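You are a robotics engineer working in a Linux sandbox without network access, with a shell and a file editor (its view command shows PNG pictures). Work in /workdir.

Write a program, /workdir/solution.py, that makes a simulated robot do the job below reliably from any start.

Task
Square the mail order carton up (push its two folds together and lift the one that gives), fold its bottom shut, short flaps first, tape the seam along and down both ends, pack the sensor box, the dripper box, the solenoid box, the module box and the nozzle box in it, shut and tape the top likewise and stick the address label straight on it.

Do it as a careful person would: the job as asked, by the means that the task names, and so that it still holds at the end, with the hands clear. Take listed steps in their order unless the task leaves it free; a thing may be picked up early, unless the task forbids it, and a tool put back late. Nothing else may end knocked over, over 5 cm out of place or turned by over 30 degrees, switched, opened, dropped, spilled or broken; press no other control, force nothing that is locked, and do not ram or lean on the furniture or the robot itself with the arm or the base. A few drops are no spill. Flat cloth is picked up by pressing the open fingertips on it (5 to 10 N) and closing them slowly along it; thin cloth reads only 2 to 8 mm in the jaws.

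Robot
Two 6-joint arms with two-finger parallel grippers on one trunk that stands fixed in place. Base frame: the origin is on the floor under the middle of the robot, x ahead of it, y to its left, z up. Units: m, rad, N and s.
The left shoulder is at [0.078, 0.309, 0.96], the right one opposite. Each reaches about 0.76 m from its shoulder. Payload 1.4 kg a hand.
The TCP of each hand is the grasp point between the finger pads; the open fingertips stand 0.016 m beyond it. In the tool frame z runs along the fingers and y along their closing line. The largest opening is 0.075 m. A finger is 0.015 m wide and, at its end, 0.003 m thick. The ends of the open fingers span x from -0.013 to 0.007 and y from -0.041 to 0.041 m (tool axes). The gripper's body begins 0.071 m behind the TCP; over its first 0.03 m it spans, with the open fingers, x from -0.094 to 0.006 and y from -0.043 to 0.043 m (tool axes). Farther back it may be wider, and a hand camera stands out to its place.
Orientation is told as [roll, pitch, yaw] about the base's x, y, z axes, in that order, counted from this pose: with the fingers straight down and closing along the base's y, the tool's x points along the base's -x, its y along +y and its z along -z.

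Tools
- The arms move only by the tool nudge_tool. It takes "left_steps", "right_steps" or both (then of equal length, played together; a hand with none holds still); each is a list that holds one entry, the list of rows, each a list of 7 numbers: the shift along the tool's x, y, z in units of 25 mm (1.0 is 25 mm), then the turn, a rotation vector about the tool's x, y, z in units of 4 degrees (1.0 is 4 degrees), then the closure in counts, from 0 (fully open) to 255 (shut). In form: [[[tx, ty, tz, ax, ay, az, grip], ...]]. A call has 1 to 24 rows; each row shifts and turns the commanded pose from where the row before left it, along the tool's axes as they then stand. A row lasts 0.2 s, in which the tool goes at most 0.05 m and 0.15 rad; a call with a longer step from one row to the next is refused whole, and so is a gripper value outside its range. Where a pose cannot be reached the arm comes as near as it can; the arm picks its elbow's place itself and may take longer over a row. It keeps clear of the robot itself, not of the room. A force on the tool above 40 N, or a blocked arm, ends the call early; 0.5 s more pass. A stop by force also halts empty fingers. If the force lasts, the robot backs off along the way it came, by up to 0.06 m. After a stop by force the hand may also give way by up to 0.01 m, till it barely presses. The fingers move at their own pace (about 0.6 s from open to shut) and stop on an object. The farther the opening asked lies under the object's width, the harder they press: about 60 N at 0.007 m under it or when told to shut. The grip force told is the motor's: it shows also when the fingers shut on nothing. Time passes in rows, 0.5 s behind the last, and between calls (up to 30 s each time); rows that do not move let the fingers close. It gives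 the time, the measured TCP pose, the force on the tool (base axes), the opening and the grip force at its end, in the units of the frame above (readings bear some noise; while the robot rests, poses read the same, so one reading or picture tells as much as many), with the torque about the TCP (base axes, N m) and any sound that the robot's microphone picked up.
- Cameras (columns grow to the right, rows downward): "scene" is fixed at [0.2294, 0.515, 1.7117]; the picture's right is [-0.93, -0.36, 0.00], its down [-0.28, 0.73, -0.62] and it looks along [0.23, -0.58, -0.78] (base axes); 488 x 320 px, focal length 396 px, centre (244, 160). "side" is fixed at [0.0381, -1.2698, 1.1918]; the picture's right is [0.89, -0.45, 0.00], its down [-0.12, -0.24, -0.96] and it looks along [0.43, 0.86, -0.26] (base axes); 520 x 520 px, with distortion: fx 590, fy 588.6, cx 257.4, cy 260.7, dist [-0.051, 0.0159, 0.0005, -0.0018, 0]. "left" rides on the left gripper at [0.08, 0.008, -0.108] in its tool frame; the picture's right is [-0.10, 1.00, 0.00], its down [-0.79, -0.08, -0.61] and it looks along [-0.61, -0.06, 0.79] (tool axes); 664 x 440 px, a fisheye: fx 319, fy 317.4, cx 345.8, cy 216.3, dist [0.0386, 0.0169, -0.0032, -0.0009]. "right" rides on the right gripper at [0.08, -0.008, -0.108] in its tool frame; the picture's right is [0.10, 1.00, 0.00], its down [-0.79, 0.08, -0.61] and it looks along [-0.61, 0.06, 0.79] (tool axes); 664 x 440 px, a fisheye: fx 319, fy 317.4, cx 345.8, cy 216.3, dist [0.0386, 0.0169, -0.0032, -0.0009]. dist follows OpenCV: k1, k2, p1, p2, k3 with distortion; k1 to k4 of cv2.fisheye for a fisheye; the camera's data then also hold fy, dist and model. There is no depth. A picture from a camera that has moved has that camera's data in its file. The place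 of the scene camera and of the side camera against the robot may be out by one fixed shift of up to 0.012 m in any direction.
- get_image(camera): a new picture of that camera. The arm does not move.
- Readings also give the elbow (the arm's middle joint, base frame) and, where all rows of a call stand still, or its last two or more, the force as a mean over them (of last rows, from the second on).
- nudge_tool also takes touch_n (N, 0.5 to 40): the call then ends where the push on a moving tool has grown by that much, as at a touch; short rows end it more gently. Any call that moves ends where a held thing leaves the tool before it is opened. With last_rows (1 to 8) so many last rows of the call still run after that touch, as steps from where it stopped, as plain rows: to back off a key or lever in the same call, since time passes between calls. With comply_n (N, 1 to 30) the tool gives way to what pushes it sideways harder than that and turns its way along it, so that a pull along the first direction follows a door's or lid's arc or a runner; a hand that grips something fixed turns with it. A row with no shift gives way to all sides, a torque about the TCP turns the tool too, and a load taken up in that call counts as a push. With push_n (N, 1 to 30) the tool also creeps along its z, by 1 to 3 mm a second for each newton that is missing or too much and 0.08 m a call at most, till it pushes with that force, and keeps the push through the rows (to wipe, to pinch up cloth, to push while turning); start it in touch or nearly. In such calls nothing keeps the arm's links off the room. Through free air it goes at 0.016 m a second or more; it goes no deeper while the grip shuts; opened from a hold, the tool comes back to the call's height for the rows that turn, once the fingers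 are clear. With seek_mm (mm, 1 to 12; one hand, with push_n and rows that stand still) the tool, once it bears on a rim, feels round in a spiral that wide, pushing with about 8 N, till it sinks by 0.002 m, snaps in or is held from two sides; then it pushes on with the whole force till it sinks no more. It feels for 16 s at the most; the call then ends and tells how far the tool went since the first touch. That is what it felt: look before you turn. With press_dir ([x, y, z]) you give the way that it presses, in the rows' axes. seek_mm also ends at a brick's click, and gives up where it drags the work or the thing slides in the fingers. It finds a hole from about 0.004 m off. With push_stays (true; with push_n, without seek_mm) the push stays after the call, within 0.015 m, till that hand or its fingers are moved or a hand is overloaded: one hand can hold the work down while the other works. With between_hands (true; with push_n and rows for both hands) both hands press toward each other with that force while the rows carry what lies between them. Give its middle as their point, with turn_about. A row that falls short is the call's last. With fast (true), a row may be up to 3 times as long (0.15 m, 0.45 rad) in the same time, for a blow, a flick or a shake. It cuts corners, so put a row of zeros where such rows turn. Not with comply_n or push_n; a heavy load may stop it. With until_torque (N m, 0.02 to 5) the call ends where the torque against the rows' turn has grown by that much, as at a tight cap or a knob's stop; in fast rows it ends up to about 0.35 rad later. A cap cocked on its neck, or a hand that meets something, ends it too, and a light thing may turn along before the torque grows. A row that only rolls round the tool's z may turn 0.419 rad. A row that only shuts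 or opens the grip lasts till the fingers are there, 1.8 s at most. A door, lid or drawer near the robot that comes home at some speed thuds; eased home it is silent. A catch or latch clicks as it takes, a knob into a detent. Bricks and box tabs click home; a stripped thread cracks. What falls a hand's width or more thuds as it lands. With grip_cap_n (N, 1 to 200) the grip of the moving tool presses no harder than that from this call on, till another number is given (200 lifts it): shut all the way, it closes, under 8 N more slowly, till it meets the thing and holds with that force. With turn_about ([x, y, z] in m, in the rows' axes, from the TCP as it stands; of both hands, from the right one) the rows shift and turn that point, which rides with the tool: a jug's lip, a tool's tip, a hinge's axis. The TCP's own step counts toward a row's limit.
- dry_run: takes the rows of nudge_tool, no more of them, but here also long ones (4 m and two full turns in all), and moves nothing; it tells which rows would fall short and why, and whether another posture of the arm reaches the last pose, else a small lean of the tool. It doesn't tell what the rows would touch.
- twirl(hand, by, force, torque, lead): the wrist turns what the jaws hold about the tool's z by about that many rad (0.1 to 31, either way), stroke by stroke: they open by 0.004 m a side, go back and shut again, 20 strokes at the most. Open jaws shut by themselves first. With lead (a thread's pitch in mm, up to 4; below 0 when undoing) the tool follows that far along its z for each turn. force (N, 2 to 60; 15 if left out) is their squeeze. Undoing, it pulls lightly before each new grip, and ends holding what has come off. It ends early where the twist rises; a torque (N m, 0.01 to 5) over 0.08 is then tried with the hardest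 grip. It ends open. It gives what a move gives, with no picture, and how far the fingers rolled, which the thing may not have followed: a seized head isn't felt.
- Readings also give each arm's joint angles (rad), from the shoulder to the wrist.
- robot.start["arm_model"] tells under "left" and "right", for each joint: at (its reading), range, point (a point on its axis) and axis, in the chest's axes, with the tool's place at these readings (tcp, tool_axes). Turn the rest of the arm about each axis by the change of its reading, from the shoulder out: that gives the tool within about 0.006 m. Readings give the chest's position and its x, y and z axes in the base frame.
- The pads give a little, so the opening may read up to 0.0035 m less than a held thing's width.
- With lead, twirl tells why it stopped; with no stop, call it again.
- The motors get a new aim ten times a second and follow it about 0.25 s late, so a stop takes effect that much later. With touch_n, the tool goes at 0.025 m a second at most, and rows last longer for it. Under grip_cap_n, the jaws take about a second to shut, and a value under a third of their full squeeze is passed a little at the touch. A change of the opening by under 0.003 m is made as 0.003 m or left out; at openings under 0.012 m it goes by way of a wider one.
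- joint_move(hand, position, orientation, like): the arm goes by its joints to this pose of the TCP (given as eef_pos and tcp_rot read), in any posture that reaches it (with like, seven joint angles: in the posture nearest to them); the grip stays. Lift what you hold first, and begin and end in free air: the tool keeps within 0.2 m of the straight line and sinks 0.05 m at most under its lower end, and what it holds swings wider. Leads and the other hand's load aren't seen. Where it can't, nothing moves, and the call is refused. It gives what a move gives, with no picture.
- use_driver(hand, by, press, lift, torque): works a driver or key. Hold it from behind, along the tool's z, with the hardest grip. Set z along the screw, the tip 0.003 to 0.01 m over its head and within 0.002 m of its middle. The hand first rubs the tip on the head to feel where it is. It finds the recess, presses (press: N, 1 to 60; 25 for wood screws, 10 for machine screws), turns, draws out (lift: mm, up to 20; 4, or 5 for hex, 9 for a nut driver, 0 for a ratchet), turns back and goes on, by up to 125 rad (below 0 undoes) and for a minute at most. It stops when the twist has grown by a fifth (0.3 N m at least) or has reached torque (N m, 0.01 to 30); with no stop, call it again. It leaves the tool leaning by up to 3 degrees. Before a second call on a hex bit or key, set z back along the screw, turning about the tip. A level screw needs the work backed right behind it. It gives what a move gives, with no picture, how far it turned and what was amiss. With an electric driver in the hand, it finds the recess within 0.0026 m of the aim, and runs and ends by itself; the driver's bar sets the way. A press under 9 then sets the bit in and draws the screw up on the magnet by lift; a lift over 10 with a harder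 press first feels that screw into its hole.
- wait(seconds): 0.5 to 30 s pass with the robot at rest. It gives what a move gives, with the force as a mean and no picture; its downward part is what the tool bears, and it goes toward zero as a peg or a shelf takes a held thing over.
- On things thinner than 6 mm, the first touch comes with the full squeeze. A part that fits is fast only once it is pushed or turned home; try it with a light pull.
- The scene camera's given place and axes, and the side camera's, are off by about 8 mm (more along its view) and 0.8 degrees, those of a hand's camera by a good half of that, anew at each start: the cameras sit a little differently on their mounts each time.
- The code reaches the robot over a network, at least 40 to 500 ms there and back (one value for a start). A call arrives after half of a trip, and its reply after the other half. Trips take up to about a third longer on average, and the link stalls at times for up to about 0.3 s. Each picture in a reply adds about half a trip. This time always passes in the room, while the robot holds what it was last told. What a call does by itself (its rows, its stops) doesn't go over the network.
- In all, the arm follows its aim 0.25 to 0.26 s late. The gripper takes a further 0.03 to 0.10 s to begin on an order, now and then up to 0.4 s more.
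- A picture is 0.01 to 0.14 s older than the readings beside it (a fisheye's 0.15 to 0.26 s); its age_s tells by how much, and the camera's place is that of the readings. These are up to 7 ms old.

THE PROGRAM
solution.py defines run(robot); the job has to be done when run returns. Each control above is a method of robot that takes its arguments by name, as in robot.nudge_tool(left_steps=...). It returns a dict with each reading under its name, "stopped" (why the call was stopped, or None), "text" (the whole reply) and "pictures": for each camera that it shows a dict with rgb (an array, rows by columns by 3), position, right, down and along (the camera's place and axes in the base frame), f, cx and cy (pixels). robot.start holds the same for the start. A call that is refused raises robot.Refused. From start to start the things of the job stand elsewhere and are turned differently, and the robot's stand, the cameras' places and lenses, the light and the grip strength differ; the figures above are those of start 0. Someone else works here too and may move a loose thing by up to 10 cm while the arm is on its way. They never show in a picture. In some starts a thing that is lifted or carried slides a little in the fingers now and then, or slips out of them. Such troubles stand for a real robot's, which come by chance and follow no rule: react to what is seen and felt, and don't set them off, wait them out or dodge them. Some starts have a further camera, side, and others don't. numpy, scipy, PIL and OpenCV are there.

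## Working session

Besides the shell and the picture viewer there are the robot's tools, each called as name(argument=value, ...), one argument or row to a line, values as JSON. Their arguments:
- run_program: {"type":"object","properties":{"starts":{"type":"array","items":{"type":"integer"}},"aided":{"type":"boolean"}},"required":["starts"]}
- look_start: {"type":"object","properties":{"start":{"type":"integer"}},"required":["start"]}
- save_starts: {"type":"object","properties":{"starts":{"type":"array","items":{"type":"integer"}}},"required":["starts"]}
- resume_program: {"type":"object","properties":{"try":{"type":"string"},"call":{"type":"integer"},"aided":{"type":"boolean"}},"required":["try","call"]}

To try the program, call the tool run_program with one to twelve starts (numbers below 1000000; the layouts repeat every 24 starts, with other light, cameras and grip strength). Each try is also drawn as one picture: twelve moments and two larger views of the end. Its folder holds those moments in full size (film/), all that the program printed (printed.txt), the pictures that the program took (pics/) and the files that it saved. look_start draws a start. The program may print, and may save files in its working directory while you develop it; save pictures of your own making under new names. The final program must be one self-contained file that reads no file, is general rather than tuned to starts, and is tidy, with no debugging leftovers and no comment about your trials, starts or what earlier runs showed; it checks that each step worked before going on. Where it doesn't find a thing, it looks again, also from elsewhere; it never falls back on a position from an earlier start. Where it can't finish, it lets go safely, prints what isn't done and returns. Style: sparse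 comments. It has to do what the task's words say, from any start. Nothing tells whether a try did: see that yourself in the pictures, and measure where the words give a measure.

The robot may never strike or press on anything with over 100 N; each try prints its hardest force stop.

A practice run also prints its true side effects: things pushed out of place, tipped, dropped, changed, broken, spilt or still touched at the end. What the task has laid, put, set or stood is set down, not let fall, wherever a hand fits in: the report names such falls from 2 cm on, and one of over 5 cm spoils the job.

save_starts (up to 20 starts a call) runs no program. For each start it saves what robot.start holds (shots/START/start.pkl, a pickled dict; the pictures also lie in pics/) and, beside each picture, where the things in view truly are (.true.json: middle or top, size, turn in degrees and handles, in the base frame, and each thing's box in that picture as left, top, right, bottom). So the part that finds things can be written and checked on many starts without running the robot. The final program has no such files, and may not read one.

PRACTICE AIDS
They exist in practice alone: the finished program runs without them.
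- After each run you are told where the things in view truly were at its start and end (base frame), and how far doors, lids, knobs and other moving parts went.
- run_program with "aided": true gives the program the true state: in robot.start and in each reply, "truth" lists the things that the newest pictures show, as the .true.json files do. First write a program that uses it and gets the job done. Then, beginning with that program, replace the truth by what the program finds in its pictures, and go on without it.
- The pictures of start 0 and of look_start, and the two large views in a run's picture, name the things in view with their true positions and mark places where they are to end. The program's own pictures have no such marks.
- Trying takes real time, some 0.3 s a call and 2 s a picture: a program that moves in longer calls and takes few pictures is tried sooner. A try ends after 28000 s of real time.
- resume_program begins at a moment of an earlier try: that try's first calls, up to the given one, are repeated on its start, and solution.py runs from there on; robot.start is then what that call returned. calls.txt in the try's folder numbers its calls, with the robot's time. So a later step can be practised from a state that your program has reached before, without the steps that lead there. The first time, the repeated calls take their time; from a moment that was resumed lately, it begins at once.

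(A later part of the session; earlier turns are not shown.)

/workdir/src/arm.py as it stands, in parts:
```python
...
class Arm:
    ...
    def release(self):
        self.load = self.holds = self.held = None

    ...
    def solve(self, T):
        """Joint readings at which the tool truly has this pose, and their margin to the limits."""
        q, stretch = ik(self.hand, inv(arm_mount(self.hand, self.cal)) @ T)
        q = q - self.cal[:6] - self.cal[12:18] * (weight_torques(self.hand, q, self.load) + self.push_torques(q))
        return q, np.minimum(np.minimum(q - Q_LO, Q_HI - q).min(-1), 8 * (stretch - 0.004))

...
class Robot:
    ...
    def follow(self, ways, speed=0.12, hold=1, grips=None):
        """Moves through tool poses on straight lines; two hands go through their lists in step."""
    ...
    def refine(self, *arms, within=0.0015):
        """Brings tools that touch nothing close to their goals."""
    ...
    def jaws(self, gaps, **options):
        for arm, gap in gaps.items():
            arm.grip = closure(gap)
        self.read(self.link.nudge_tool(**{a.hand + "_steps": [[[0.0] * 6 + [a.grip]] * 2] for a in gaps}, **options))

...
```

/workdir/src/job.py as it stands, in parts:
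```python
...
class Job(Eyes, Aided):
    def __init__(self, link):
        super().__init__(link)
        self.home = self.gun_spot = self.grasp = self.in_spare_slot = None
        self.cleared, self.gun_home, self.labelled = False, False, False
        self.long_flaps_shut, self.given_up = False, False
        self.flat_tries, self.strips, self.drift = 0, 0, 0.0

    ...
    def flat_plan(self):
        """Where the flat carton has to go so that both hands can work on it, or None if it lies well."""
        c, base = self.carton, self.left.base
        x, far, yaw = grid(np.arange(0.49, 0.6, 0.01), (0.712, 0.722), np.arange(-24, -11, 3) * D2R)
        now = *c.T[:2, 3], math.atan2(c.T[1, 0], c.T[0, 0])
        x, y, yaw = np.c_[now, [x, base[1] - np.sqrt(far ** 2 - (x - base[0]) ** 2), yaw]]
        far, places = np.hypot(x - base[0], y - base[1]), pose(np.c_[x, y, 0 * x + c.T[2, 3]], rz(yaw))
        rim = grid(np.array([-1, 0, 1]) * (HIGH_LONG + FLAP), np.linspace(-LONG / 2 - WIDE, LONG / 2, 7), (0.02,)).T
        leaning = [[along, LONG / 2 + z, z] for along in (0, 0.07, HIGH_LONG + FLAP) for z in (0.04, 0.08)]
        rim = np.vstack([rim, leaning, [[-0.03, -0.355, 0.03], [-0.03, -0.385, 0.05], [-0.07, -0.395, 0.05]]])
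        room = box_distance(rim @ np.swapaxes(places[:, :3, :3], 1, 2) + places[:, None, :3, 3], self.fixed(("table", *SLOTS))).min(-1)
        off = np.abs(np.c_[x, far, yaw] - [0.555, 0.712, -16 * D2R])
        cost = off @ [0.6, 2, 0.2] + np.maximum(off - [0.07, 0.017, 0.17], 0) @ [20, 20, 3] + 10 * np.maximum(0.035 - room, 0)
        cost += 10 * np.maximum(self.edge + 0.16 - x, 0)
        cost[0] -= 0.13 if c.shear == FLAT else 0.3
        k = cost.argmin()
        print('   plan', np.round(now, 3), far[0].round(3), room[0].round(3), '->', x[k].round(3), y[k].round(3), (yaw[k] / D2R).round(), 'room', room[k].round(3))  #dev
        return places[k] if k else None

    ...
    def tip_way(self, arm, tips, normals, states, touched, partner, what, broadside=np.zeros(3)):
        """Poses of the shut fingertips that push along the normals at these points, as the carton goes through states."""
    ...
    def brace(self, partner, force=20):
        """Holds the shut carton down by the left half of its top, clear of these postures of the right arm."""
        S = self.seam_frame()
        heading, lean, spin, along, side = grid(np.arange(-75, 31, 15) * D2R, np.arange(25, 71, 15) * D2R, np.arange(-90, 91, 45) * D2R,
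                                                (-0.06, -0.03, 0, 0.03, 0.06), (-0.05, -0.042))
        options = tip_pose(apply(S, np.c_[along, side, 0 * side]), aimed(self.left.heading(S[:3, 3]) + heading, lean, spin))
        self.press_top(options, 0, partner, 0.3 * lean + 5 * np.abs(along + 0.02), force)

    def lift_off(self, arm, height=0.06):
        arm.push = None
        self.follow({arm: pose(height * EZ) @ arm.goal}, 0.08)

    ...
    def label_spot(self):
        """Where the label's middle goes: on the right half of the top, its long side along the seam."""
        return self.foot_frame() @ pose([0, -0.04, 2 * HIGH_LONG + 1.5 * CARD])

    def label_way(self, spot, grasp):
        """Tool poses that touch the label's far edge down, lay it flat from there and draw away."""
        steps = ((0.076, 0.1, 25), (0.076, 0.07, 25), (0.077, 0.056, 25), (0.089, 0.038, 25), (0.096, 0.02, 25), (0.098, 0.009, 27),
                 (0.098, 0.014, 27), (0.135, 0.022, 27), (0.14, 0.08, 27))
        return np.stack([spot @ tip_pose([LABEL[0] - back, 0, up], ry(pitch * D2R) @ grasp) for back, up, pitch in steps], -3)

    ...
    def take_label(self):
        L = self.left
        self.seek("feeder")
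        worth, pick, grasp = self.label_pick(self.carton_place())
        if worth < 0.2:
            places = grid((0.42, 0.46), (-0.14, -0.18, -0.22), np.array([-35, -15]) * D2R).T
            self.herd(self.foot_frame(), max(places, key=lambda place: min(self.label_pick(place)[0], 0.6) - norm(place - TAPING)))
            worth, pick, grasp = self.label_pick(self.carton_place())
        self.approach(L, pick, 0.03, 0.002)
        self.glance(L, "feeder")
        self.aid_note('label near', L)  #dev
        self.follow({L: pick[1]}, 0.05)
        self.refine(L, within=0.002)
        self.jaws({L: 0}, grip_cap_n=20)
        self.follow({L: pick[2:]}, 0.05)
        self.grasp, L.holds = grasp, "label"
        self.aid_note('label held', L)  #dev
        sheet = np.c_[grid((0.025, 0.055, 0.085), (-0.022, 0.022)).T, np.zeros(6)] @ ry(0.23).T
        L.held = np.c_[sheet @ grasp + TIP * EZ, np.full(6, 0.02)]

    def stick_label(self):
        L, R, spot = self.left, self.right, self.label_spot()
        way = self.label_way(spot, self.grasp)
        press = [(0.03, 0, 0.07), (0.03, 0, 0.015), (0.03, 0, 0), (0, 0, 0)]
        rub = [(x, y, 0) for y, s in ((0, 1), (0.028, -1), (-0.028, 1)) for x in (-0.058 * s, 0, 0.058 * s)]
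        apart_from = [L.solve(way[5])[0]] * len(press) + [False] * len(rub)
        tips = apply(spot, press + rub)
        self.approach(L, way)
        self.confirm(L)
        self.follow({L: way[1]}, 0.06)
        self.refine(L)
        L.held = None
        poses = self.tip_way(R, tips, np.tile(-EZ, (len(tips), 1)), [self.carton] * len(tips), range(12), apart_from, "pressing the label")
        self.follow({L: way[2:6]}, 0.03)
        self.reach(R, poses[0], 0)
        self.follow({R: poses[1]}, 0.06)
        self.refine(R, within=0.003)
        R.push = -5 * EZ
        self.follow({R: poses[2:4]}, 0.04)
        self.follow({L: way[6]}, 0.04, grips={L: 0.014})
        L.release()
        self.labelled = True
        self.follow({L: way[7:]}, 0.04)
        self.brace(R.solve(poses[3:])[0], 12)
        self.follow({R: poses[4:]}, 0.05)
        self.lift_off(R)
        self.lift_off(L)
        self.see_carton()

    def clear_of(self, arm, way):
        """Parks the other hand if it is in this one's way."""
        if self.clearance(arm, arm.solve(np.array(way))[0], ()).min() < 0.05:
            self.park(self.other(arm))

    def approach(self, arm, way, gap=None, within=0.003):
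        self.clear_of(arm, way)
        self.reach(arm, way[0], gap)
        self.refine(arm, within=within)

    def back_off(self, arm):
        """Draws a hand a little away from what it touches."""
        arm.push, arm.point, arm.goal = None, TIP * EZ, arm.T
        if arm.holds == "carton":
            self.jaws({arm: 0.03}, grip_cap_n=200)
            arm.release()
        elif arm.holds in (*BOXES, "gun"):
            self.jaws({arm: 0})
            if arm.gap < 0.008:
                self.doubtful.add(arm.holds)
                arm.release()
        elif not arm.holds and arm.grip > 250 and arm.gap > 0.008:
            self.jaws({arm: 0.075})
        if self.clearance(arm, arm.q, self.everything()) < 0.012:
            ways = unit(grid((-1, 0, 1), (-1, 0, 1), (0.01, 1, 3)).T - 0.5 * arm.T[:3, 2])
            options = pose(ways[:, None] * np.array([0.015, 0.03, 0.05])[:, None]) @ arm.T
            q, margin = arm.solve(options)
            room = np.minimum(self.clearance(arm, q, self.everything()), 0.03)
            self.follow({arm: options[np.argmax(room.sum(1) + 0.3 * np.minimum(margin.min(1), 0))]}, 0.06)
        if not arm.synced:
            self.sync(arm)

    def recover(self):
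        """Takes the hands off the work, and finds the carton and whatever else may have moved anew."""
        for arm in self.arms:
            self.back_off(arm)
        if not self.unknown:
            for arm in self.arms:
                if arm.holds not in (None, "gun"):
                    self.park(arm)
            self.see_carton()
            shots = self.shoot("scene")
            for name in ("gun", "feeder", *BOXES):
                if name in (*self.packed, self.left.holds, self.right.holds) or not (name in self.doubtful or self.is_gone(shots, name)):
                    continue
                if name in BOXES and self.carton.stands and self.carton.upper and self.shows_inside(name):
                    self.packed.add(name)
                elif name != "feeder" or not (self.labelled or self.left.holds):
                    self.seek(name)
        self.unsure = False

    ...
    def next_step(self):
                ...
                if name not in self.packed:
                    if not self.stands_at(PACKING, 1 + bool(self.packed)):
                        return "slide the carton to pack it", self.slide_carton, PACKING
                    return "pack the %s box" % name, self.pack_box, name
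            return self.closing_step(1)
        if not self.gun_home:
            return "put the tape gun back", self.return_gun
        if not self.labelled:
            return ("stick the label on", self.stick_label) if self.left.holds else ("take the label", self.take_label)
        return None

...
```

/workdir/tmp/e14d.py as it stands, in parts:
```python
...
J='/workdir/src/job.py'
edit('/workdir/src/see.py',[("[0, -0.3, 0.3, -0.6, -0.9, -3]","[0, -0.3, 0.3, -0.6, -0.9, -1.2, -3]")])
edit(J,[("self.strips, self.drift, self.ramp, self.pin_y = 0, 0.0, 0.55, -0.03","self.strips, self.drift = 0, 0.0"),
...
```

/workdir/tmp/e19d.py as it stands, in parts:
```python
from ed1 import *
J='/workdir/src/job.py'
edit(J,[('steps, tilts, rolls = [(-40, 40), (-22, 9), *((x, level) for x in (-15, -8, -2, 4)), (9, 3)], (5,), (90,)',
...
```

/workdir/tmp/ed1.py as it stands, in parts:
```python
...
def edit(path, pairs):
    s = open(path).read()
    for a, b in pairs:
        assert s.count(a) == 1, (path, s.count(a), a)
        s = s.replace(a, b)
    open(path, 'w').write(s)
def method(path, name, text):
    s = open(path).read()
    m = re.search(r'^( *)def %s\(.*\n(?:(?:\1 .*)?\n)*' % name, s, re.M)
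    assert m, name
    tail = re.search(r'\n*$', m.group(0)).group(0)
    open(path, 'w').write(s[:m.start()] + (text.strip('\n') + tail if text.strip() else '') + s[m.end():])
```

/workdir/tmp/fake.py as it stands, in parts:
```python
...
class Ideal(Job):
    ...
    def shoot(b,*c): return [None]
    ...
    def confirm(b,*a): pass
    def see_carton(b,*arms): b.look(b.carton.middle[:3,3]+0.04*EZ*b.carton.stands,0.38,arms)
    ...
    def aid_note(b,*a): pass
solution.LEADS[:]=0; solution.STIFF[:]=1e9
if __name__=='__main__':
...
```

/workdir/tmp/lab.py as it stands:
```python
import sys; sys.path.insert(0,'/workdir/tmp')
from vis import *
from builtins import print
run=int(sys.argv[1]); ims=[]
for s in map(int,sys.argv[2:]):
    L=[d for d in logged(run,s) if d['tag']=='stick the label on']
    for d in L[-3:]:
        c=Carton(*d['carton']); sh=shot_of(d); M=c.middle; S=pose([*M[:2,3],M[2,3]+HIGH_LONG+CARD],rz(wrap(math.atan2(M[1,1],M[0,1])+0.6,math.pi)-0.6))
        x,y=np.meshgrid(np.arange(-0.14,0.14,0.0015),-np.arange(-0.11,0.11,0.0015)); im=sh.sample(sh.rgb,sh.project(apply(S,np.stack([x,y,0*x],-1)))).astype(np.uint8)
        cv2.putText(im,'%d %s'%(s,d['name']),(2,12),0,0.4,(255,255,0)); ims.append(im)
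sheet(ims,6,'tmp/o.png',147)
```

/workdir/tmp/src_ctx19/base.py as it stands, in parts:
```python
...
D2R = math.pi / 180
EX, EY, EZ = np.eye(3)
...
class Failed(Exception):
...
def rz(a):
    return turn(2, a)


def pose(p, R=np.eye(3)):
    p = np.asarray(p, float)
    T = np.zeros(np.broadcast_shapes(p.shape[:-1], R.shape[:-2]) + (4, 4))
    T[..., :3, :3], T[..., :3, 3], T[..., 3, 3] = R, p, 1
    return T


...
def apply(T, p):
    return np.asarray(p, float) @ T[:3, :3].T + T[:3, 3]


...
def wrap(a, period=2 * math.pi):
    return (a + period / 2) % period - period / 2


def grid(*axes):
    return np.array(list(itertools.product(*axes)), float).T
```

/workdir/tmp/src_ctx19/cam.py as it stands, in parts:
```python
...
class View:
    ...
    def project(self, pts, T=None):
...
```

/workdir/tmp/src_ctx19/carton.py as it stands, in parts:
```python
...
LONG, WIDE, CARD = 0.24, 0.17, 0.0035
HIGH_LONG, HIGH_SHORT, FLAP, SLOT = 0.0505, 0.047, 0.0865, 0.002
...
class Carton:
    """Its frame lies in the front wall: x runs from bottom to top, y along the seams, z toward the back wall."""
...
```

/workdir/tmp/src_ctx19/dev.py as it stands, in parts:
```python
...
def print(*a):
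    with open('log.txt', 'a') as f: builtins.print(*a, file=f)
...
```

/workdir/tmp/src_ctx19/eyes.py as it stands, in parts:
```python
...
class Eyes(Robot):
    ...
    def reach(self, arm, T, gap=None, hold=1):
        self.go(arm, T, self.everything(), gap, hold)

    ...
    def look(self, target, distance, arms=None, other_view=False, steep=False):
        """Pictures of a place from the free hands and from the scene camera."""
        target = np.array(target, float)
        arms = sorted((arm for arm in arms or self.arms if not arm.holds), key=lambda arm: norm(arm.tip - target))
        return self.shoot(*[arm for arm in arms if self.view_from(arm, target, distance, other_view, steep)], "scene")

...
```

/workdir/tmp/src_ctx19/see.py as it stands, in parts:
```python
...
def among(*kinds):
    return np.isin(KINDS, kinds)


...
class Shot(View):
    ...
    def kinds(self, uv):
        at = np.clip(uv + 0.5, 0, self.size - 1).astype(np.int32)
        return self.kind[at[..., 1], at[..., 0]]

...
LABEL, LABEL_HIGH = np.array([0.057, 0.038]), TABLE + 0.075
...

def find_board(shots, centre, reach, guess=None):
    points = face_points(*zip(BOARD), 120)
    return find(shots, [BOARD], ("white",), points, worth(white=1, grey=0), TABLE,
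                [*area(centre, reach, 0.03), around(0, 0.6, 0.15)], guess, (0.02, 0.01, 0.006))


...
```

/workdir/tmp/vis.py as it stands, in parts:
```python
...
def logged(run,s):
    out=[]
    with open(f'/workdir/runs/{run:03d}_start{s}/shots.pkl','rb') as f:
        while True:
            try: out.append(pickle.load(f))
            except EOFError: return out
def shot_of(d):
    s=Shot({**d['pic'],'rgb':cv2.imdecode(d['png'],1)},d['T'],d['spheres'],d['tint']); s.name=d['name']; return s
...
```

View /workdir/tmp/o.png

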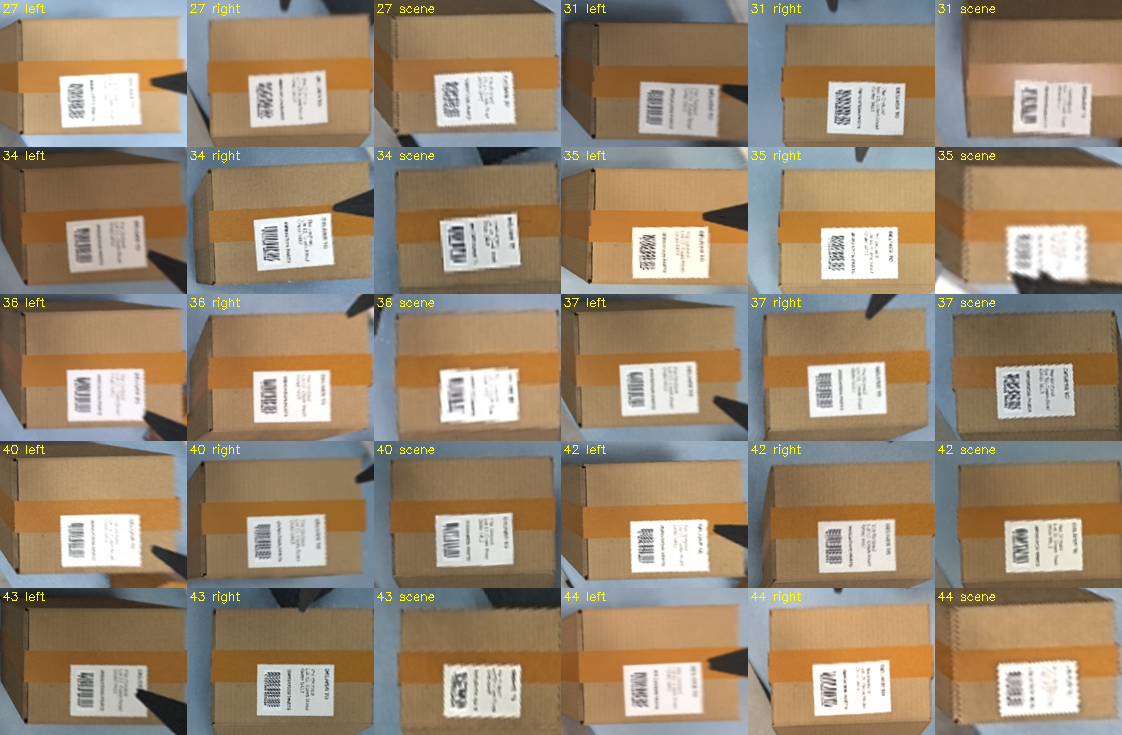

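```bash
cd /workdir/tmp; cat > e19e.py <<'E'
from ed1 import *
J='/workdir/src/job.py'
edit('/workdir/src/see.py',[('def find_board(','''def label_share(shot, P):
    """How much of a label's outline at this pose shows as paper."""
    points = apply(P, grid(*np.outer(LABEL, np.linspace(-0.9, 0.9, 9)), (0,)).T)
    return np.mean(among("white", "grey")[shot.kinds(shot.project(points))])


def find_board(''')])
edit(J,[('''        self.grasp, L.holds = grasp, "label"
''','''        print('label left on feeder', [label_share(shot, self.things["feeder"][0]).round(2) for shot in self.shoot(L, "scene")])  #dev
        self.grasp, L.holds = grasp, "label"
'''),
('self.cleared, self.gun_home, self.labelled = False, False, False','self.cleared = self.gun_home = self.label_laid = self.labelled = False'),
('self.long_flaps_shut, self.given_up = False, False','self.long_flaps_shut = self.given_up = False'),
('if self.left.holds else ("take the label"','if self.left.holds or self.label_laid else ("take the label"'),
('not (self.labelled or self.left.holds)','not (self.label_laid or self.left.holds)'),
('np.arange(-24, -11, 3) * D2R)','np.arange(-24, -8, 3) * D2R)'),('[0.555, 0.712, -16 * D2R]','[0.555, 0.712, -15 * D2R]')])
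method(J,'stick_label','''    def stick_label(self):
        """Lays the label on the top, if it doesn't lie there yet, and rubs it down."""
        L, R, spot = self.left, self.right, self.label_spot()
        way = self.label_way(spot, self.grasp)
        press = [(0.03, 0, 0.07), (0.03, 0, 0.015), (0.03, 0, 0), (0, 0, 0)]
        rub = [(x, y, 0) for y, s in ((0, 1), (0.028, -1), (-0.028, 1)) for x in (-0.058 * s, 0, 0.058 * s)]
        apart_from = [L.solve(way[5])[0]] * len(press) + [False] * len(rub)
        tips = apply(spot, press + rub)
        self.approach(L, way)
        self.confirm(L)
        self.follow({L: way[1]}, 0.06)
        self.refine(L)
        L.held = None
        poses = self.tip_way(R, tips, np.tile(-EZ, (len(tips), 1)), [self.carton] * len(tips), range(12), apart_from, "pressing the label")
        self.label_laid = True
        self.follow({L: way[2:6]}, 0.03)
        self.reach(R, poses[0], 0)
        self.follow({R: poses[1]}, 0.06)
        self.refine(R, within=0.003)
        R.push = -5 * EZ
        self.follow({R: poses[2:4]}, 0.04)
        self.follow({L: way[6]}, 0.04, grips={L: 0.014})
        L.release()
        self.follow({L: way[7:]}, 0.04)
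        self.brace(R.solve(poses[3:])[0], 12)
        self.follow({R: poses[4:]}, 0.05)
        self.lift_off(R)
        self.lift_off(L)
        self.see_carton()
        spot = self.label_spot()
        shares = [label_share(shot, spot) for shot in self.look(spot[:3, 3], 0.36)]
        print('label on carton', np.round(shares, 2))  #dev
        self.label_laid = self.labelled = max(shares) > 0.3
        if not self.labelled:
            raise Failed("the label doesn't show on the carton")
''')
edit(J,[('''        if arm.holds == "carton":
            self.jaws({arm: 0.03}, grip_cap_n=200)''','''        if arm.holds == "carton" or arm.holds == "label" and self.label_laid:
            self.jaws({arm: 0.03}, grip_cap_n=200)''')])
E
python3 e19e.py; cd ..; ./mk.sh exp24.py; python3 - <<'E'
import sys; sys.path.insert(0,'/workdir/tmp')
from vis import *
from builtins import print
for s in (27,31,34,35,36,37,40,42,43,44):
    L=[d for d in logged(91,s) if d['tag']=='stick the label on']; out=[]
    for d in L[:2]+L[-3:]:
        c=Carton(*d['carton']); M=c.middle; S=pose([*M[:2,3],M[2,3]+HIGH_LONG+CARD],rz(wrap(math.atan2(M[1,1],M[0,1])+0.6,math.pi)-0.6))@pose([0,-0.04,0])
        out.append(label_share(shot_of(d),S))
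    print(s,np.round(out,2))
E
sed -i 's/^solution.LEADS\[:\]=0;/solution.label_share=lambda s,P: np.float64(P[2,3]>0.83)\nsolution.LEADS[:]=0;/' tmp/fake.py; ./fk.sh;  grep -h "^pin" tmp/fk*/log.txt | cut -c1-22 | sort | uniq -c
```

```text
27 [0.   0.   0.89 0.89 0.89]
31 [0.   0.02 0.57 0.59 0.67]
34 [0.   0.   0.83 0.77 0.83]
35 [0.   0.   0.69 0.69 0.57]
36 [0.   0.   0.89 0.88 0.88]
37 [0.   0.   0.86 0.81 0.85]
40 [0.   0.   0.89 0.9  0.89]
42 [0.   0.   0.69 0.69 0.69]
43 [0.   0.   0.75 0.78 0.74]
44 [0.   0.   0.89 0.89 0.89]
24
      1 pin [ 0. 10. 50. 90.] 
      4 pin [ 0. 16. 50. 90.] 
     18 pin [ 0. 19. 50. 90.] 
      1 pin [ 0. 22. 50. 90.] 
      1 pin [ 40.   0.  25. -1
     15 pin [ 50.   0.  35. -1
      2 pin [35.  0. 20. 20.] 
      4 pin [40.  0. 20. 10.] 
      2 pin [45.  0. 30.  0.] 
```

```bash
cd /workdir; tail -3 solution.py
```

```text
def run(robot):
    guarded(Job(Link(robot)))
```

run_program(
  starts=[49,50,52,53,54,56,57,62,65,69,70,71],
  aided=true,
)

```text
start 49: the program ran to its end; ended at 1680 s after 962 calls; force stops 0; side effects: none; picture: runs/098_start49/film.png
truly, at the start (base frame, m): mail order carton middle [0.48, -0.203, 0.742], turned -85.0 degrees; sensor box middle [0.508, 0.08, 0.76], turned 154.0 degrees; mail order carton inside top [0.435, -0.207, 0.828], turned -85.0 degrees; dripper box middle [0.369, 0.018, 0.757], turned 35.0 degrees; solenoid box middle [0.466, -0.02, 0.76], turned -9.0 degrees; module box middle [0.463, 0.249, 0.756], turned 141.0 degrees; nozzle box middle [0.623, 0.074, 0.755], turned 87.0 degrees; address label middle [0.678, -0.041, 0.815], turned -84.0 degrees; mail order carton left bottom flap middle [0.387, -0.175, 0.749], turned to 0.0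 degrees (shut 90.0, open 0.0); mail order carton front bottom flap middle [0.386, -0.211, 0.742], turned to 0.0 degrees (shut 90.0, open 0.0); mail order carton left wall middle [0.477, -0.168, 0.749], turned to 2.0 degrees (shut 90.0, open 0.0); mail order carton back bottom flap middle [0.4, -0.38, 0.752], turned to 0.0 degrees (shut 90.0, open 0.0); mail order carton left top flap middle [0.567, -0.161, 0.749], turned to 0.0 degrees (shut 90.0, open 0.0); mail order carton front top flap middle [0.573, -0.196, 0.742], turned to 0.0 degrees (shut 90.0, open 0.0); mail order carton back wall middle [0.493, -0.373, 0.752], turned to 178.0 degrees (shut 90.0, open 0.0); mail order carton right bottom flap middle [0.406, -0.415, 0.745], turned to -0.0 degrees (shut 90.0, open 0.0)
truly, at the end (base frame, m): mail order carton middle [0.523, -0.085, 0.792], turned -28.0 degrees; sensor box middle [0.528, -0.224, 0.767], turned 151.0 degrees; mail order carton inside top [0.482, -0.161, 0.748], turned -28.0 degrees; dripper box middle [0.532, -0.223, 0.805], turned 151.0 degrees; solenoid box middle [0.565, -0.167, 0.799], turned -29.0 degrees; module box middle [0.574, -0.176, 0.763], turned 150.0 degrees; nozzle box middle [0.501, -0.137, 0.759], turned 151.0 degrees; address label middle [0.466, -0.188, 0.846], turned -118.0 degrees; mail order carton back wall middle [0.439, -0.237, 0.792], turned to 89.5 degrees (shut 90.0, open 0.0); mail order carton back top flap middle [0.46, -0.199, 0.843], turned to 90.2 degrees (shut 90.0, open 0.0); red tape gun middle [0.499, -0.631, 0.769], turned 10.0 degrees; mail order carton left top flap middle [0.411, -0.124, 0.836], turned to 93.7 degrees (shut 90.0, open 0.0); mail order carton back bottom flap middle [0.46, -0.199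, 0.742], turned to 90.0 degrees (shut 90.0, open 0.0); mail order carton right top flap middle [0.551, -0.198, 0.839], turned to 89.9 degrees (shut 90.0, open 0.0); mail order carton left wall middle [0.374, -0.104, 0.792], turned to 90.5 degrees (shut 90.0, open 0.0); mail order carton front top flap middle [0.502, -0.123, 0.843], turned to 90.2 degrees (shut 90.0, open 0.0)
truly, parts that move: mail order carton left bottom flap turns from 90 (shut) to 0 (open) degrees: 0 at the start, 0 to 153.5 on the way, 89.7 at the end; mail order carton front bottom flap turns from 90 (shut) to 0 (open) degrees: 0 at the start, -2.2 to 90.4 on the way, 90 at the end; mail order carton left wall turns from 90 (shut) to 0 (open) degrees: 2 at the start, 2 to 135 on the way, 90.5 at the end; mail order carton back bottom flap turns from 90 (shut) to 0 (open) degrees: 0 at the start, -2.5 to 90.4 on the way, 90 at the end; mail order carton left top flap turns from 90 (shut) to 0 (open) degrees: 0 at the start, 0 to 156.5 on the way, 93.7 at the end; mail order carton front top flap turns from 90 (shut) to 0 (open) degrees: 0 at the start, -0.6 to 90.3 on the way, 90.2 at the end; mail order carton back wall turns from 90 (shut) to 0 (open) degrees: 178 at the start, 45 to 178 on the way, 89.5 at the end; mail order carton right bottom flap turns from 90 (shut) to 0 (open) degrees: -0 at the start, -0 to 141.5 on the way, 89.7 at the end

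start 50: the program ran to its end; ended at 1675 s after 955 calls; force stops 0; side effects: none; picture: runs/098_start50/film.png
truly, at the start (base frame, m): mail order carton middle [0.502, -0.171, 0.742], turned -82.0 degrees; sensor box middle [0.518, 0.106, 0.76], turned -34.0 degrees; mail order carton inside top [0.458, -0.177, 0.828], turned -82.0 degrees; dripper box middle [0.407, 0.024, 0.757], turned 102.0 degrees; solenoid box middle [0.608, 0.254, 0.76], turned -133.0 degrees; module box middle [0.487, 0.246, 0.756], turned -49.0 degrees; nozzle box middle [0.711, -0.067, 0.755], turned 90.0 degrees; address label middle [0.7, 0.104, 0.815], turned -76.0 degrees; mail order carton left bottom flap middle [0.408, -0.148, 0.749], turned to 0.0 degrees (shut 90.0, open 0.0); mail order carton front bottom flap middle [0.409, -0.183, 0.742], turned to 0.0 degrees (shut 90.0, open 0.0); mail order carton left wall middle [0.497, -0.136, 0.749], turned to 2.0 degrees (shut 90.0, open 0.0); mail order carton back bottom flap middle [0.431, -0.352, 0.752], turned to 0.0 degrees (shut 90.0, open 0.0); mail order carton left top flap middle [0.586, -0.124, 0.749], turned to 0.0 degrees (shut 90.0, open 0.0); mail order carton front top flap middle [0.595, -0.159, 0.742], turned to 0.0 degrees (shut 90.0, open 0.0); mail order carton right bottom flap middle [0.44, -0.386, 0.745], turned to -0.0 degrees (shut 90.0, open 0.0); mail order carton back wall middle [0.524, -0.339, 0.752], turned to 178.0 degrees (shut 90.0, open 0.0)
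truly, at the end (base frame, m): mail order carton middle [0.521, -0.089, 0.792], turned -31.0 degrees; sensor box middle [0.518, -0.228, 0.767], turned -32.0 degrees; mail order carton inside top [0.476, -0.163, 0.748], turned -31.0 degrees; dripper box middle [0.519, -0.227, 0.805], turned 150.0 degrees; solenoid box middle [0.56, -0.176, 0.799], turned 147.0 degrees; module box middle [0.569, -0.181, 0.763], turned -31.0 degrees; nozzle box middle [0.496, -0.14, 0.758], turned 151.0 degrees; address label middle [0.46, -0.192, 0.845], turned -118.0 degrees
truly, parts that move: mail order carton left bottom flap turns from 90 (shut) to 0 (open) degrees: 0 at the start, 0 to 144 on the way, 89.7 at the end; mail order carton front bottom flap turns from 90 (shut) to 0 (open) degrees: 0 at the start, -0.9 to 90.3 on the way, 90 at the end; mail order carton left wall turns from 90 (shut) to 0 (open) degrees: 2 at the start, 2 to 135 on the way, 89.9 at the end; mail order carton back bottom flap turns from 90 (shut) to 0 (open) degrees: 0 at the start, -2.5 to 90.3 on the way, 90 at the end; mail order carton left top flap turns from 90 (shut) to 0 (open) degrees: 0 at the start, 0 to 157.2 on the way, 94.1 at the end; mail order carton front top flap turns from 90 (shut) to 0 (open) degrees: 0 at the start, -0.3 to 90.3 on the way, 90.2 at the end; mail order carton right bottom flap turns from 90 (shut) to 0 (open) degrees: -0 at the start, -0.1 to 145.7 on the way, 89.7 at the end; mail order carton back wall turns from 90 (shut) to 0 (open) degrees: 178 at the start, 45 to 178 on the way, 90.1 at the end

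start 52: the program ran to its end; ended at 2270 s after 1218 calls; force stops 0; side effects: none; picture: runs/098_start52/film.png
truly, at the start (base frame, m): mail order carton middle [0.46, -0.242, 0.742], turned -72.0 degrees; sensor box middle [0.558, -0.025, 0.76], turned 76.0 degrees; mail order carton inside top [0.418, -0.255, 0.828], turned -72.0 degrees; dripper box middle [0.46, 0.0, 0.757], turned -95.0 degrees; solenoid box middle [0.425, 0.097, 0.76], turned -121.0 degrees; module box middle [0.407, 0.188, 0.756], turned -84.0 degrees; nozzle box middle [0.659, 0.097, 0.755], turned 88.0 degrees; address label middle [0.752, -0.027, 0.815], turned -86.0 degrees; mail order carton left bottom flap middle [0.364, -0.236, 0.749], turned to 0.0 degrees (shut 90.0, open 0.0); mail order carton front bottom flap middle [0.371, -0.27, 0.742], turned to 0.0 degrees (shut 90.0, open 0.0); mail order carton left wall middle [0.45, -0.208, 0.749], turned to 2.0 degrees (shut 90.0, open 0.0); mail order carton left top flap middle [0.535, -0.181, 0.749], turned to 0.0 degrees (shut 90.0, open 0.0); mail order carton back bottom flap middle [0.423, -0.432, 0.752], turned to 0.0 degrees (shut 90.0, open 0.0); mail order carton front top flap middle [0.55, -0.213, 0.742], turned to 0.0 degrees (shut 90.0, open 0.0); mail order carton back wall middle [0.512, -0.403, 0.752], turned to 178.0 degrees (shut 90.0, open 0.0); mail order carton right bottom flap middle [0.437, -0.464, 0.745], turned to -0.0 degrees (shut 90.0, open 0.0)
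truly, at the end (base frame, m): mail order carton middle [0.543, -0.099, 0.792], turned -23.0 degrees; address label middle [0.495, -0.206, 0.846], turned -112.0 degrees; mail order carton back wall middle [0.473, -0.258, 0.792], turned to 89.5 degrees (shut 90.0, open 0.0); mail order carton back top flap middle [0.49, -0.218, 0.843], turned to 90.0 degrees (shut 90.0, open 0.0); mail order carton left top flap middle [0.436, -0.148, 0.837], turned to 93.5 degrees (shut 90.0, open 0.0); mail order carton left wall middle [0.396, -0.13, 0.792], turned to 90.5 degrees (shut 90.0, open 0.0); mail order carton back bottom flap middle [0.49, -0.218, 0.742], turned to 90.0 degrees (shut 90.0, open 0.0); red tape gun middle [0.582, -0.57, 0.769], turned 17.0 degrees; mail order carton right top flap middle [0.581, -0.209, 0.839], turned to 89.7 degrees (shut 90.0, open 0.0); mail order carton front top flap middle [0.526, -0.138, 0.844], turned to 89.4 degrees (shut 90.0, open 0.0)
truly, parts that move: mail order carton left bottom flap turns from 90 (shut) to 0 (open) degrees: 0 at the start, 0 to 151.3 on the way, 89.7 at the end; mail order carton front bottom flap turns from 90 (shut) to 0 (open) degrees: 0 at the start, -1.9 to 90.3 on the way, 90 at the end; mail order carton left wall turns from 90 (shut) to 0 (open) degrees: 2 at the start, 2 to 135 on the way, 90.5 at the end; mail order carton left top flap turns from 90 (shut) to 0 (open) degrees: 0 at the start, 0 to 156.1 on the way, 93.5 at the end; mail order carton back bottom flap turns from 90 (shut) to 0 (open) degrees: 0 at the start, -2.6 to 90.3 on the way, 90 at the end; mail order carton front top flap turns from 90 (shut) to 0 (open) degrees: 0 at the start, -0.7 to 90.3 on the way, 89.4 at the end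; mail order carton back wall turns from 90 (shut) to 0 (open) degrees: 178 at the start, 45 to 178 on the way, 89.5 at the end; mail order carton right bottom flap turns from 90 (shut) to 0 (open) degrees: -0 at the start, -0 to 135.2 on the way, 89.7 at the end

start 53: the program ran to its end; ended at 2094 s after 1139 calls; force stops 0; side effects: none; picture: runs/098_start53/film.png
truly, at the start (base frame, m): mail order carton middle [0.528, -0.208, 0.742], turned -101.0 degrees; sensor box middle [0.582, 0.032, 0.76], turned 86.0 degrees; mail order carton inside top [0.484, -0.199, 0.828], turned -101.0 degrees; dripper box middle [0.383, -0.021, 0.757], turned -74.0 degrees; solenoid box middle [0.511, 0.118, 0.76], turned -178.0 degrees; module box middle [0.408, 0.111, 0.756], turned 179.0 degrees; nozzle box middle [0.39, 0.219, 0.755], turned -162.0 degrees; address label middle [0.668, 0.022, 0.815], turned -83.0 degrees; mail order carton front bottom flap middle [0.436, -0.19, 0.742], turned to 0.0 degrees (shut 90.0, open 0.0); mail order carton left bottom flap middle [0.447, -0.156, 0.749], turned to 0.0 degrees (shut 90.0, open 0.0); mail order carton back bottom flap middle [0.403, -0.356, 0.752], turned to 0.0 degrees (shut 90.0, open 0.0); mail order carton right bottom flap middle [0.4, -0.392, 0.745], turned to -0.0 degrees (shut 90.0, open 0.0); mail order carton left wall middle [0.535, -0.174, 0.749], turned to 2.0 degrees (shut 90.0, open 0.0); mail order carton back wall middle [0.495, -0.375, 0.752], turned to 178.0 degrees (shut 90.0, open 0.0); mail order carton right wall middle [0.488, -0.409, 0.745], turned to 2.0 degrees (shut 90.0, open 0.0); mail order carton left top flap middle [0.623, -0.191, 0.749], turned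 to 0.0 degrees (shut 90.0, open 0.0)
truly, at the end (base frame, m): mail order carton middle [0.531, -0.073, 0.792], turned -28.0 degrees; sensor box middle [0.535, -0.208, 0.767], turned -31.0 degrees; mail order carton inside top [0.49, -0.149, 0.748], turned -28.0 degrees; dripper box middle [0.538, -0.209, 0.805], turned -30.0 degrees; solenoid box middle [0.583, -0.158, 0.799], turned 149.0 degrees; module box middle [0.584, -0.163, 0.763], turned 150.0 degrees; nozzle box middle [0.51, -0.12, 0.759], turned 154.0 degrees; address label middle [0.47, -0.179, 0.845], turned -117.0 degrees; mail order carton back wall middle [0.448, -0.225, 0.792], turned to 89.8 degrees (shut 90.0, open 0.0); mail order carton back top flap middle [0.468, -0.187, 0.843], turned to 90.1 degrees (shut 90.0, open 0.0); mail order carton left top flap middle [0.42, -0.112, 0.839], turned to 90.3 degrees (shut 90.0, open 0.0); mail order carton back bottom flap middle [0.468, -0.187, 0.742], turned to 90.0 degrees (shut 90.0, open 0.0); mail order carton right top flap middle [0.559, -0.186, 0.839], turned to 89.8 degrees (shut 90.0, open 0.0); mail order carton left wall middle [0.382, -0.091, 0.792], turned to 90.2 degrees (shut 90.0, open 0.0); red tape gun middle [0.587, -0.636, 0.769], turned 15.0 degrees; mail order carton front top flap middle [0.511, -0.111, 0.843], turned to 90.1 degrees (shut 90.0, open 0.0)
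truly, parts that move: mail order carton front bottom flap turns from 90 (shut) to 0 (open) degrees: 0 at the start, -1.5 to 90.3 on the way, 90 at the end; mail order carton left bottom flap turns from 90 (shut) to 0 (open) degrees: 0 at the start, -0.8 to 152.9 on the way, 89.7 at the end; mail order carton back bottom flap turns from 90 (shut) to 0 (open) degrees: 0 at the start, -2.6 to 90.3 on the way, 90 at the end; mail order carton right bottom flap turns from 90 (shut) to 0 (open) degrees: -0 at the start, -0 to 147.7 on the way, 89.7 at the end; mail order carton left wall turns from 90 (shut) to 0 (open) degrees: 2 at the start, 2 to 109 on the way, 90.2 at the end; mail order carton back wall turns from 90 (shut) to 0 (open) degrees: 178 at the start, 45 to 178 on the way, 89.8 at the end; mail order carton right wall turns from 90 (shut) to 0 (open) degrees: 2 at the start, 2 to 135 on the way, 90.2 at the end; mail order carton left top flap turns from 90 (shut) to 0 (open) degrees: 0 at the start, -0.1 to 150.6 on the way, 90.3 at the end

start 54: the program ran to its end; ended at 1804 s after 935 calls; force stops 0; side effects: none; picture: runs/098_start54/film.png
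truly, at the start (base frame, m): mail order carton middle [0.461, -0.129, 0.742], turned -59.0 degrees; sensor box middle [0.58, 0.258, 0.76], turned 21.0 degrees; mail order carton inside top [0.423, -0.151, 0.828], turned -59.0 degrees; dripper box middle [0.492, 0.107, 0.757], turned -104.0 degrees; solenoid box middle [0.452, 0.204, 0.76], turned 73.0 degrees; module box middle [0.399, 0.083, 0.756], turned -86.0 degrees; nozzle box middle [0.454, 0.322, 0.755], turned 147.0 degrees; address label middle [0.686, 0.12, 0.815], turned -107.0 degrees; mail order carton left bottom flap middle [0.366, -0.144, 0.749], turned to 0.0 degrees (shut 90.0, open 0.0); mail order carton front bottom flap middle [0.381, -0.177, 0.742], turned to 0.0 degrees (shut 90.0, open 0.0); mail order carton left wall middle [0.443, -0.099, 0.749], turned to 2.0 degrees (shut 90.0, open 0.0); mail order carton left top flap middle [0.521, -0.053, 0.749], turned to 0.0 degrees (shut 90.0, open 0.0); mail order carton back bottom flap middle [0.467, -0.323, 0.752], turned to 0.0 degrees (shut 90.0, open 0.0); mail order carton front top flap middle [0.542, -0.081, 0.742], turned to 0.0 degrees (shut 90.0, open 0.0); mail order carton back wall middle [0.548, -0.275, 0.752], turned to 178.0 degrees (shut 90.0, open 0.0); mail order carton right bottom flap middle [0.488, -0.351, 0.745], turned to -0.0 degrees (shut 90.0, open 0.0)
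truly, at the end (base frame, m): mail order carton middle [0.508, -0.074, 0.792], turned -32.0 degrees; sensor box middle [0.501, -0.211, 0.767], turned -33.0 degrees; mail order carton inside top [0.461, -0.147, 0.748], turned -32.0 degrees; dripper box middle [0.509, -0.214, 0.805], turned 149.0 degrees; solenoid box middle [0.542, -0.157, 0.799], turned 148.0 degrees; module box middle [0.553, -0.163, 0.763], turned -32.0 degrees; nozzle box middle [0.476, 0.37, 0.755], turned 145.0 degrees; address label middle [0.445, -0.171, 0.845], turned -122.0 degrees
truly, parts that move: mail order carton left bottom flap turns from 90 (shut) to 0 (open) degrees: 0 at the start, 0 to 150.9 on the way, 89.7 at the end; mail order carton front bottom flap turns from 90 (shut) to 0 (open) degrees: 0 at the start, -2.3 to 90.3 on the way, 90 at the end; mail order carton left wall turns from 90 (shut) to 0 (open) degrees: 2 at the start, 2 to 135 on the way, 89.9 at the end; mail order carton left top flap turns from 90 (shut) to 0 (open) degrees: 0 at the start, 0 to 158.5 on the way, 94.8 at the end; mail order carton back bottom flap turns from 90 (shut) to 0 (open) degrees: 0 at the start, -2.6 to 90.3 on the way, 90 at the end; mail order carton front top flap turns from 90 (shut) to 0 (open) degrees: 0 at the start, -0.6 to 90.3 on the way, 90.2 at the end; mail order carton back wall turns from 90 (shut) to 0 (open) degrees: 178 at the start, 45 to 178 on the way, 90.1 at the end; mail order carton right bottom flap turns from 90 (shut) to 0 (open) degrees: -0 at the start, -0 to 134.8 on the way, 89.7 at the end

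start 56: the program ran to its end; ended at 2374 s after 1173 calls; force stops 1, the hardest at 40 N; side effects: none; picture: runs/098_start56/film.png
truly, at the start (base frame, m): mail order carton middle [0.366, -0.134, 0.742], turned -80.0 degrees; sensor box middle [0.511, 0.138, 0.76], turned -112.0 degrees; mail order carton inside top [0.322, -0.142, 0.828], turned -80.0 degrees; dripper box middle [0.415, 0.063, 0.757], turned -79.0 degrees; solenoid box middle [0.32, 0.293, 0.76], turned -159.0 degrees; module box middle [0.406, 0.162, 0.756], turned 171.0 degrees; nozzle box middle [0.502, 0.236, 0.755], turned 171.0 degrees; address label middle [0.623, 0.099, 0.815], turned -93.0 degrees; mail order carton left wall middle [0.359, -0.1, 0.749], turned to 2.0 degrees (shut 90.0, open 0.0); mail order carton left bottom flap middle [0.271, -0.116, 0.749], turned to 0.0 degrees (shut 90.0, open 0.0); mail order carton front bottom flap middle [0.273, -0.151, 0.742], turned to 0.0 degrees (shut 90.0, open 0.0); mail order carton left top flap middle [0.448, -0.084, 0.749], turned to 0.0 degrees (shut 90.0, open 0.0); mail order carton front top flap middle [0.458, -0.118, 0.742], turned to 0.0 degrees (shut 90.0, open 0.0); mail order carton back wall middle [0.396, -0.302, 0.752], turned to 178.0 degrees (shut 90.0, open 0.0); mail order carton back bottom flap middle [0.304, -0.318, 0.752], turned to 0.0 degrees (shut 90.0, open 0.0); mail order carton back top flap middle [0.488, -0.285, 0.752], turned to 0.0 degrees (shut 90.0, open 0.0)
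truly, at the end (base frame, m): mail order carton middle [0.517, -0.065, 0.792], turned -31.0 degrees; sensor box middle [0.516, -0.206, 0.767], turned -32.0 degrees; mail order carton inside top [0.472, -0.14, 0.748], turned -31.0 degrees; dripper box middle [0.514, -0.207, 0.805], turned -31.0 degrees; solenoid box middle [0.546, -0.169, 0.77], turned 149.0 degrees; module box middle [0.582, -0.131, 0.763], turned 149.0 degrees; nozzle box middle [0.505, -0.084, 0.758], turned 150.0 degrees; address label middle [0.454, -0.172, 0.845], turned -121.0 degrees; mail order carton back wall middle [0.427, -0.214, 0.792], turned to 90.1 degrees (shut 90.0, open 0.0)
truly, parts that move: mail order carton left wall turns from 90 (shut) to 0 (open) degrees: 2 at the start, 2 to 108.7 on the way, 89.9 at the end; mail order carton left bottom flap turns from 90 (shut) to 0 (open) degrees: 0 at the start, -3.8 to 151.1 on the way, 89.7 at the end; mail order carton front bottom flap turns from 90 (shut) to 0 (open) degrees: 0 at the start, -2.6 to 90.3 on the way, 90 at the end; mail order carton left top flap turns from 90 (shut) to 0 (open) degrees: 0 at the start, -1.3 to 156.1 on the way, 94.2 at the end; mail order carton front top flap turns from 90 (shut) to 0 (open) degrees: 0 at the start, -4.7 to 90.3 on the way, 90.2 at the end; mail order carton back wall turns from 90 (shut) to 0 (open) degrees: 178 at the start, 45 to 178 on the way, 90.1 at the end; mail order carton back bottom flap turns from 90 (shut) to 0 (open) degrees: 0 at the start, -2.5 to 90.3 on the way, 90 at the end; mail order carton back top flap turns from 90 (shut) to 0 (open) degrees: 0 at the start, -2.5 to 90.3 on the way, 90.2 at the end

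start 57: the program ran to its end; ended at 1795 s after 941 calls; force stops 0; side effects: none; picture: runs/098_start57/film.png
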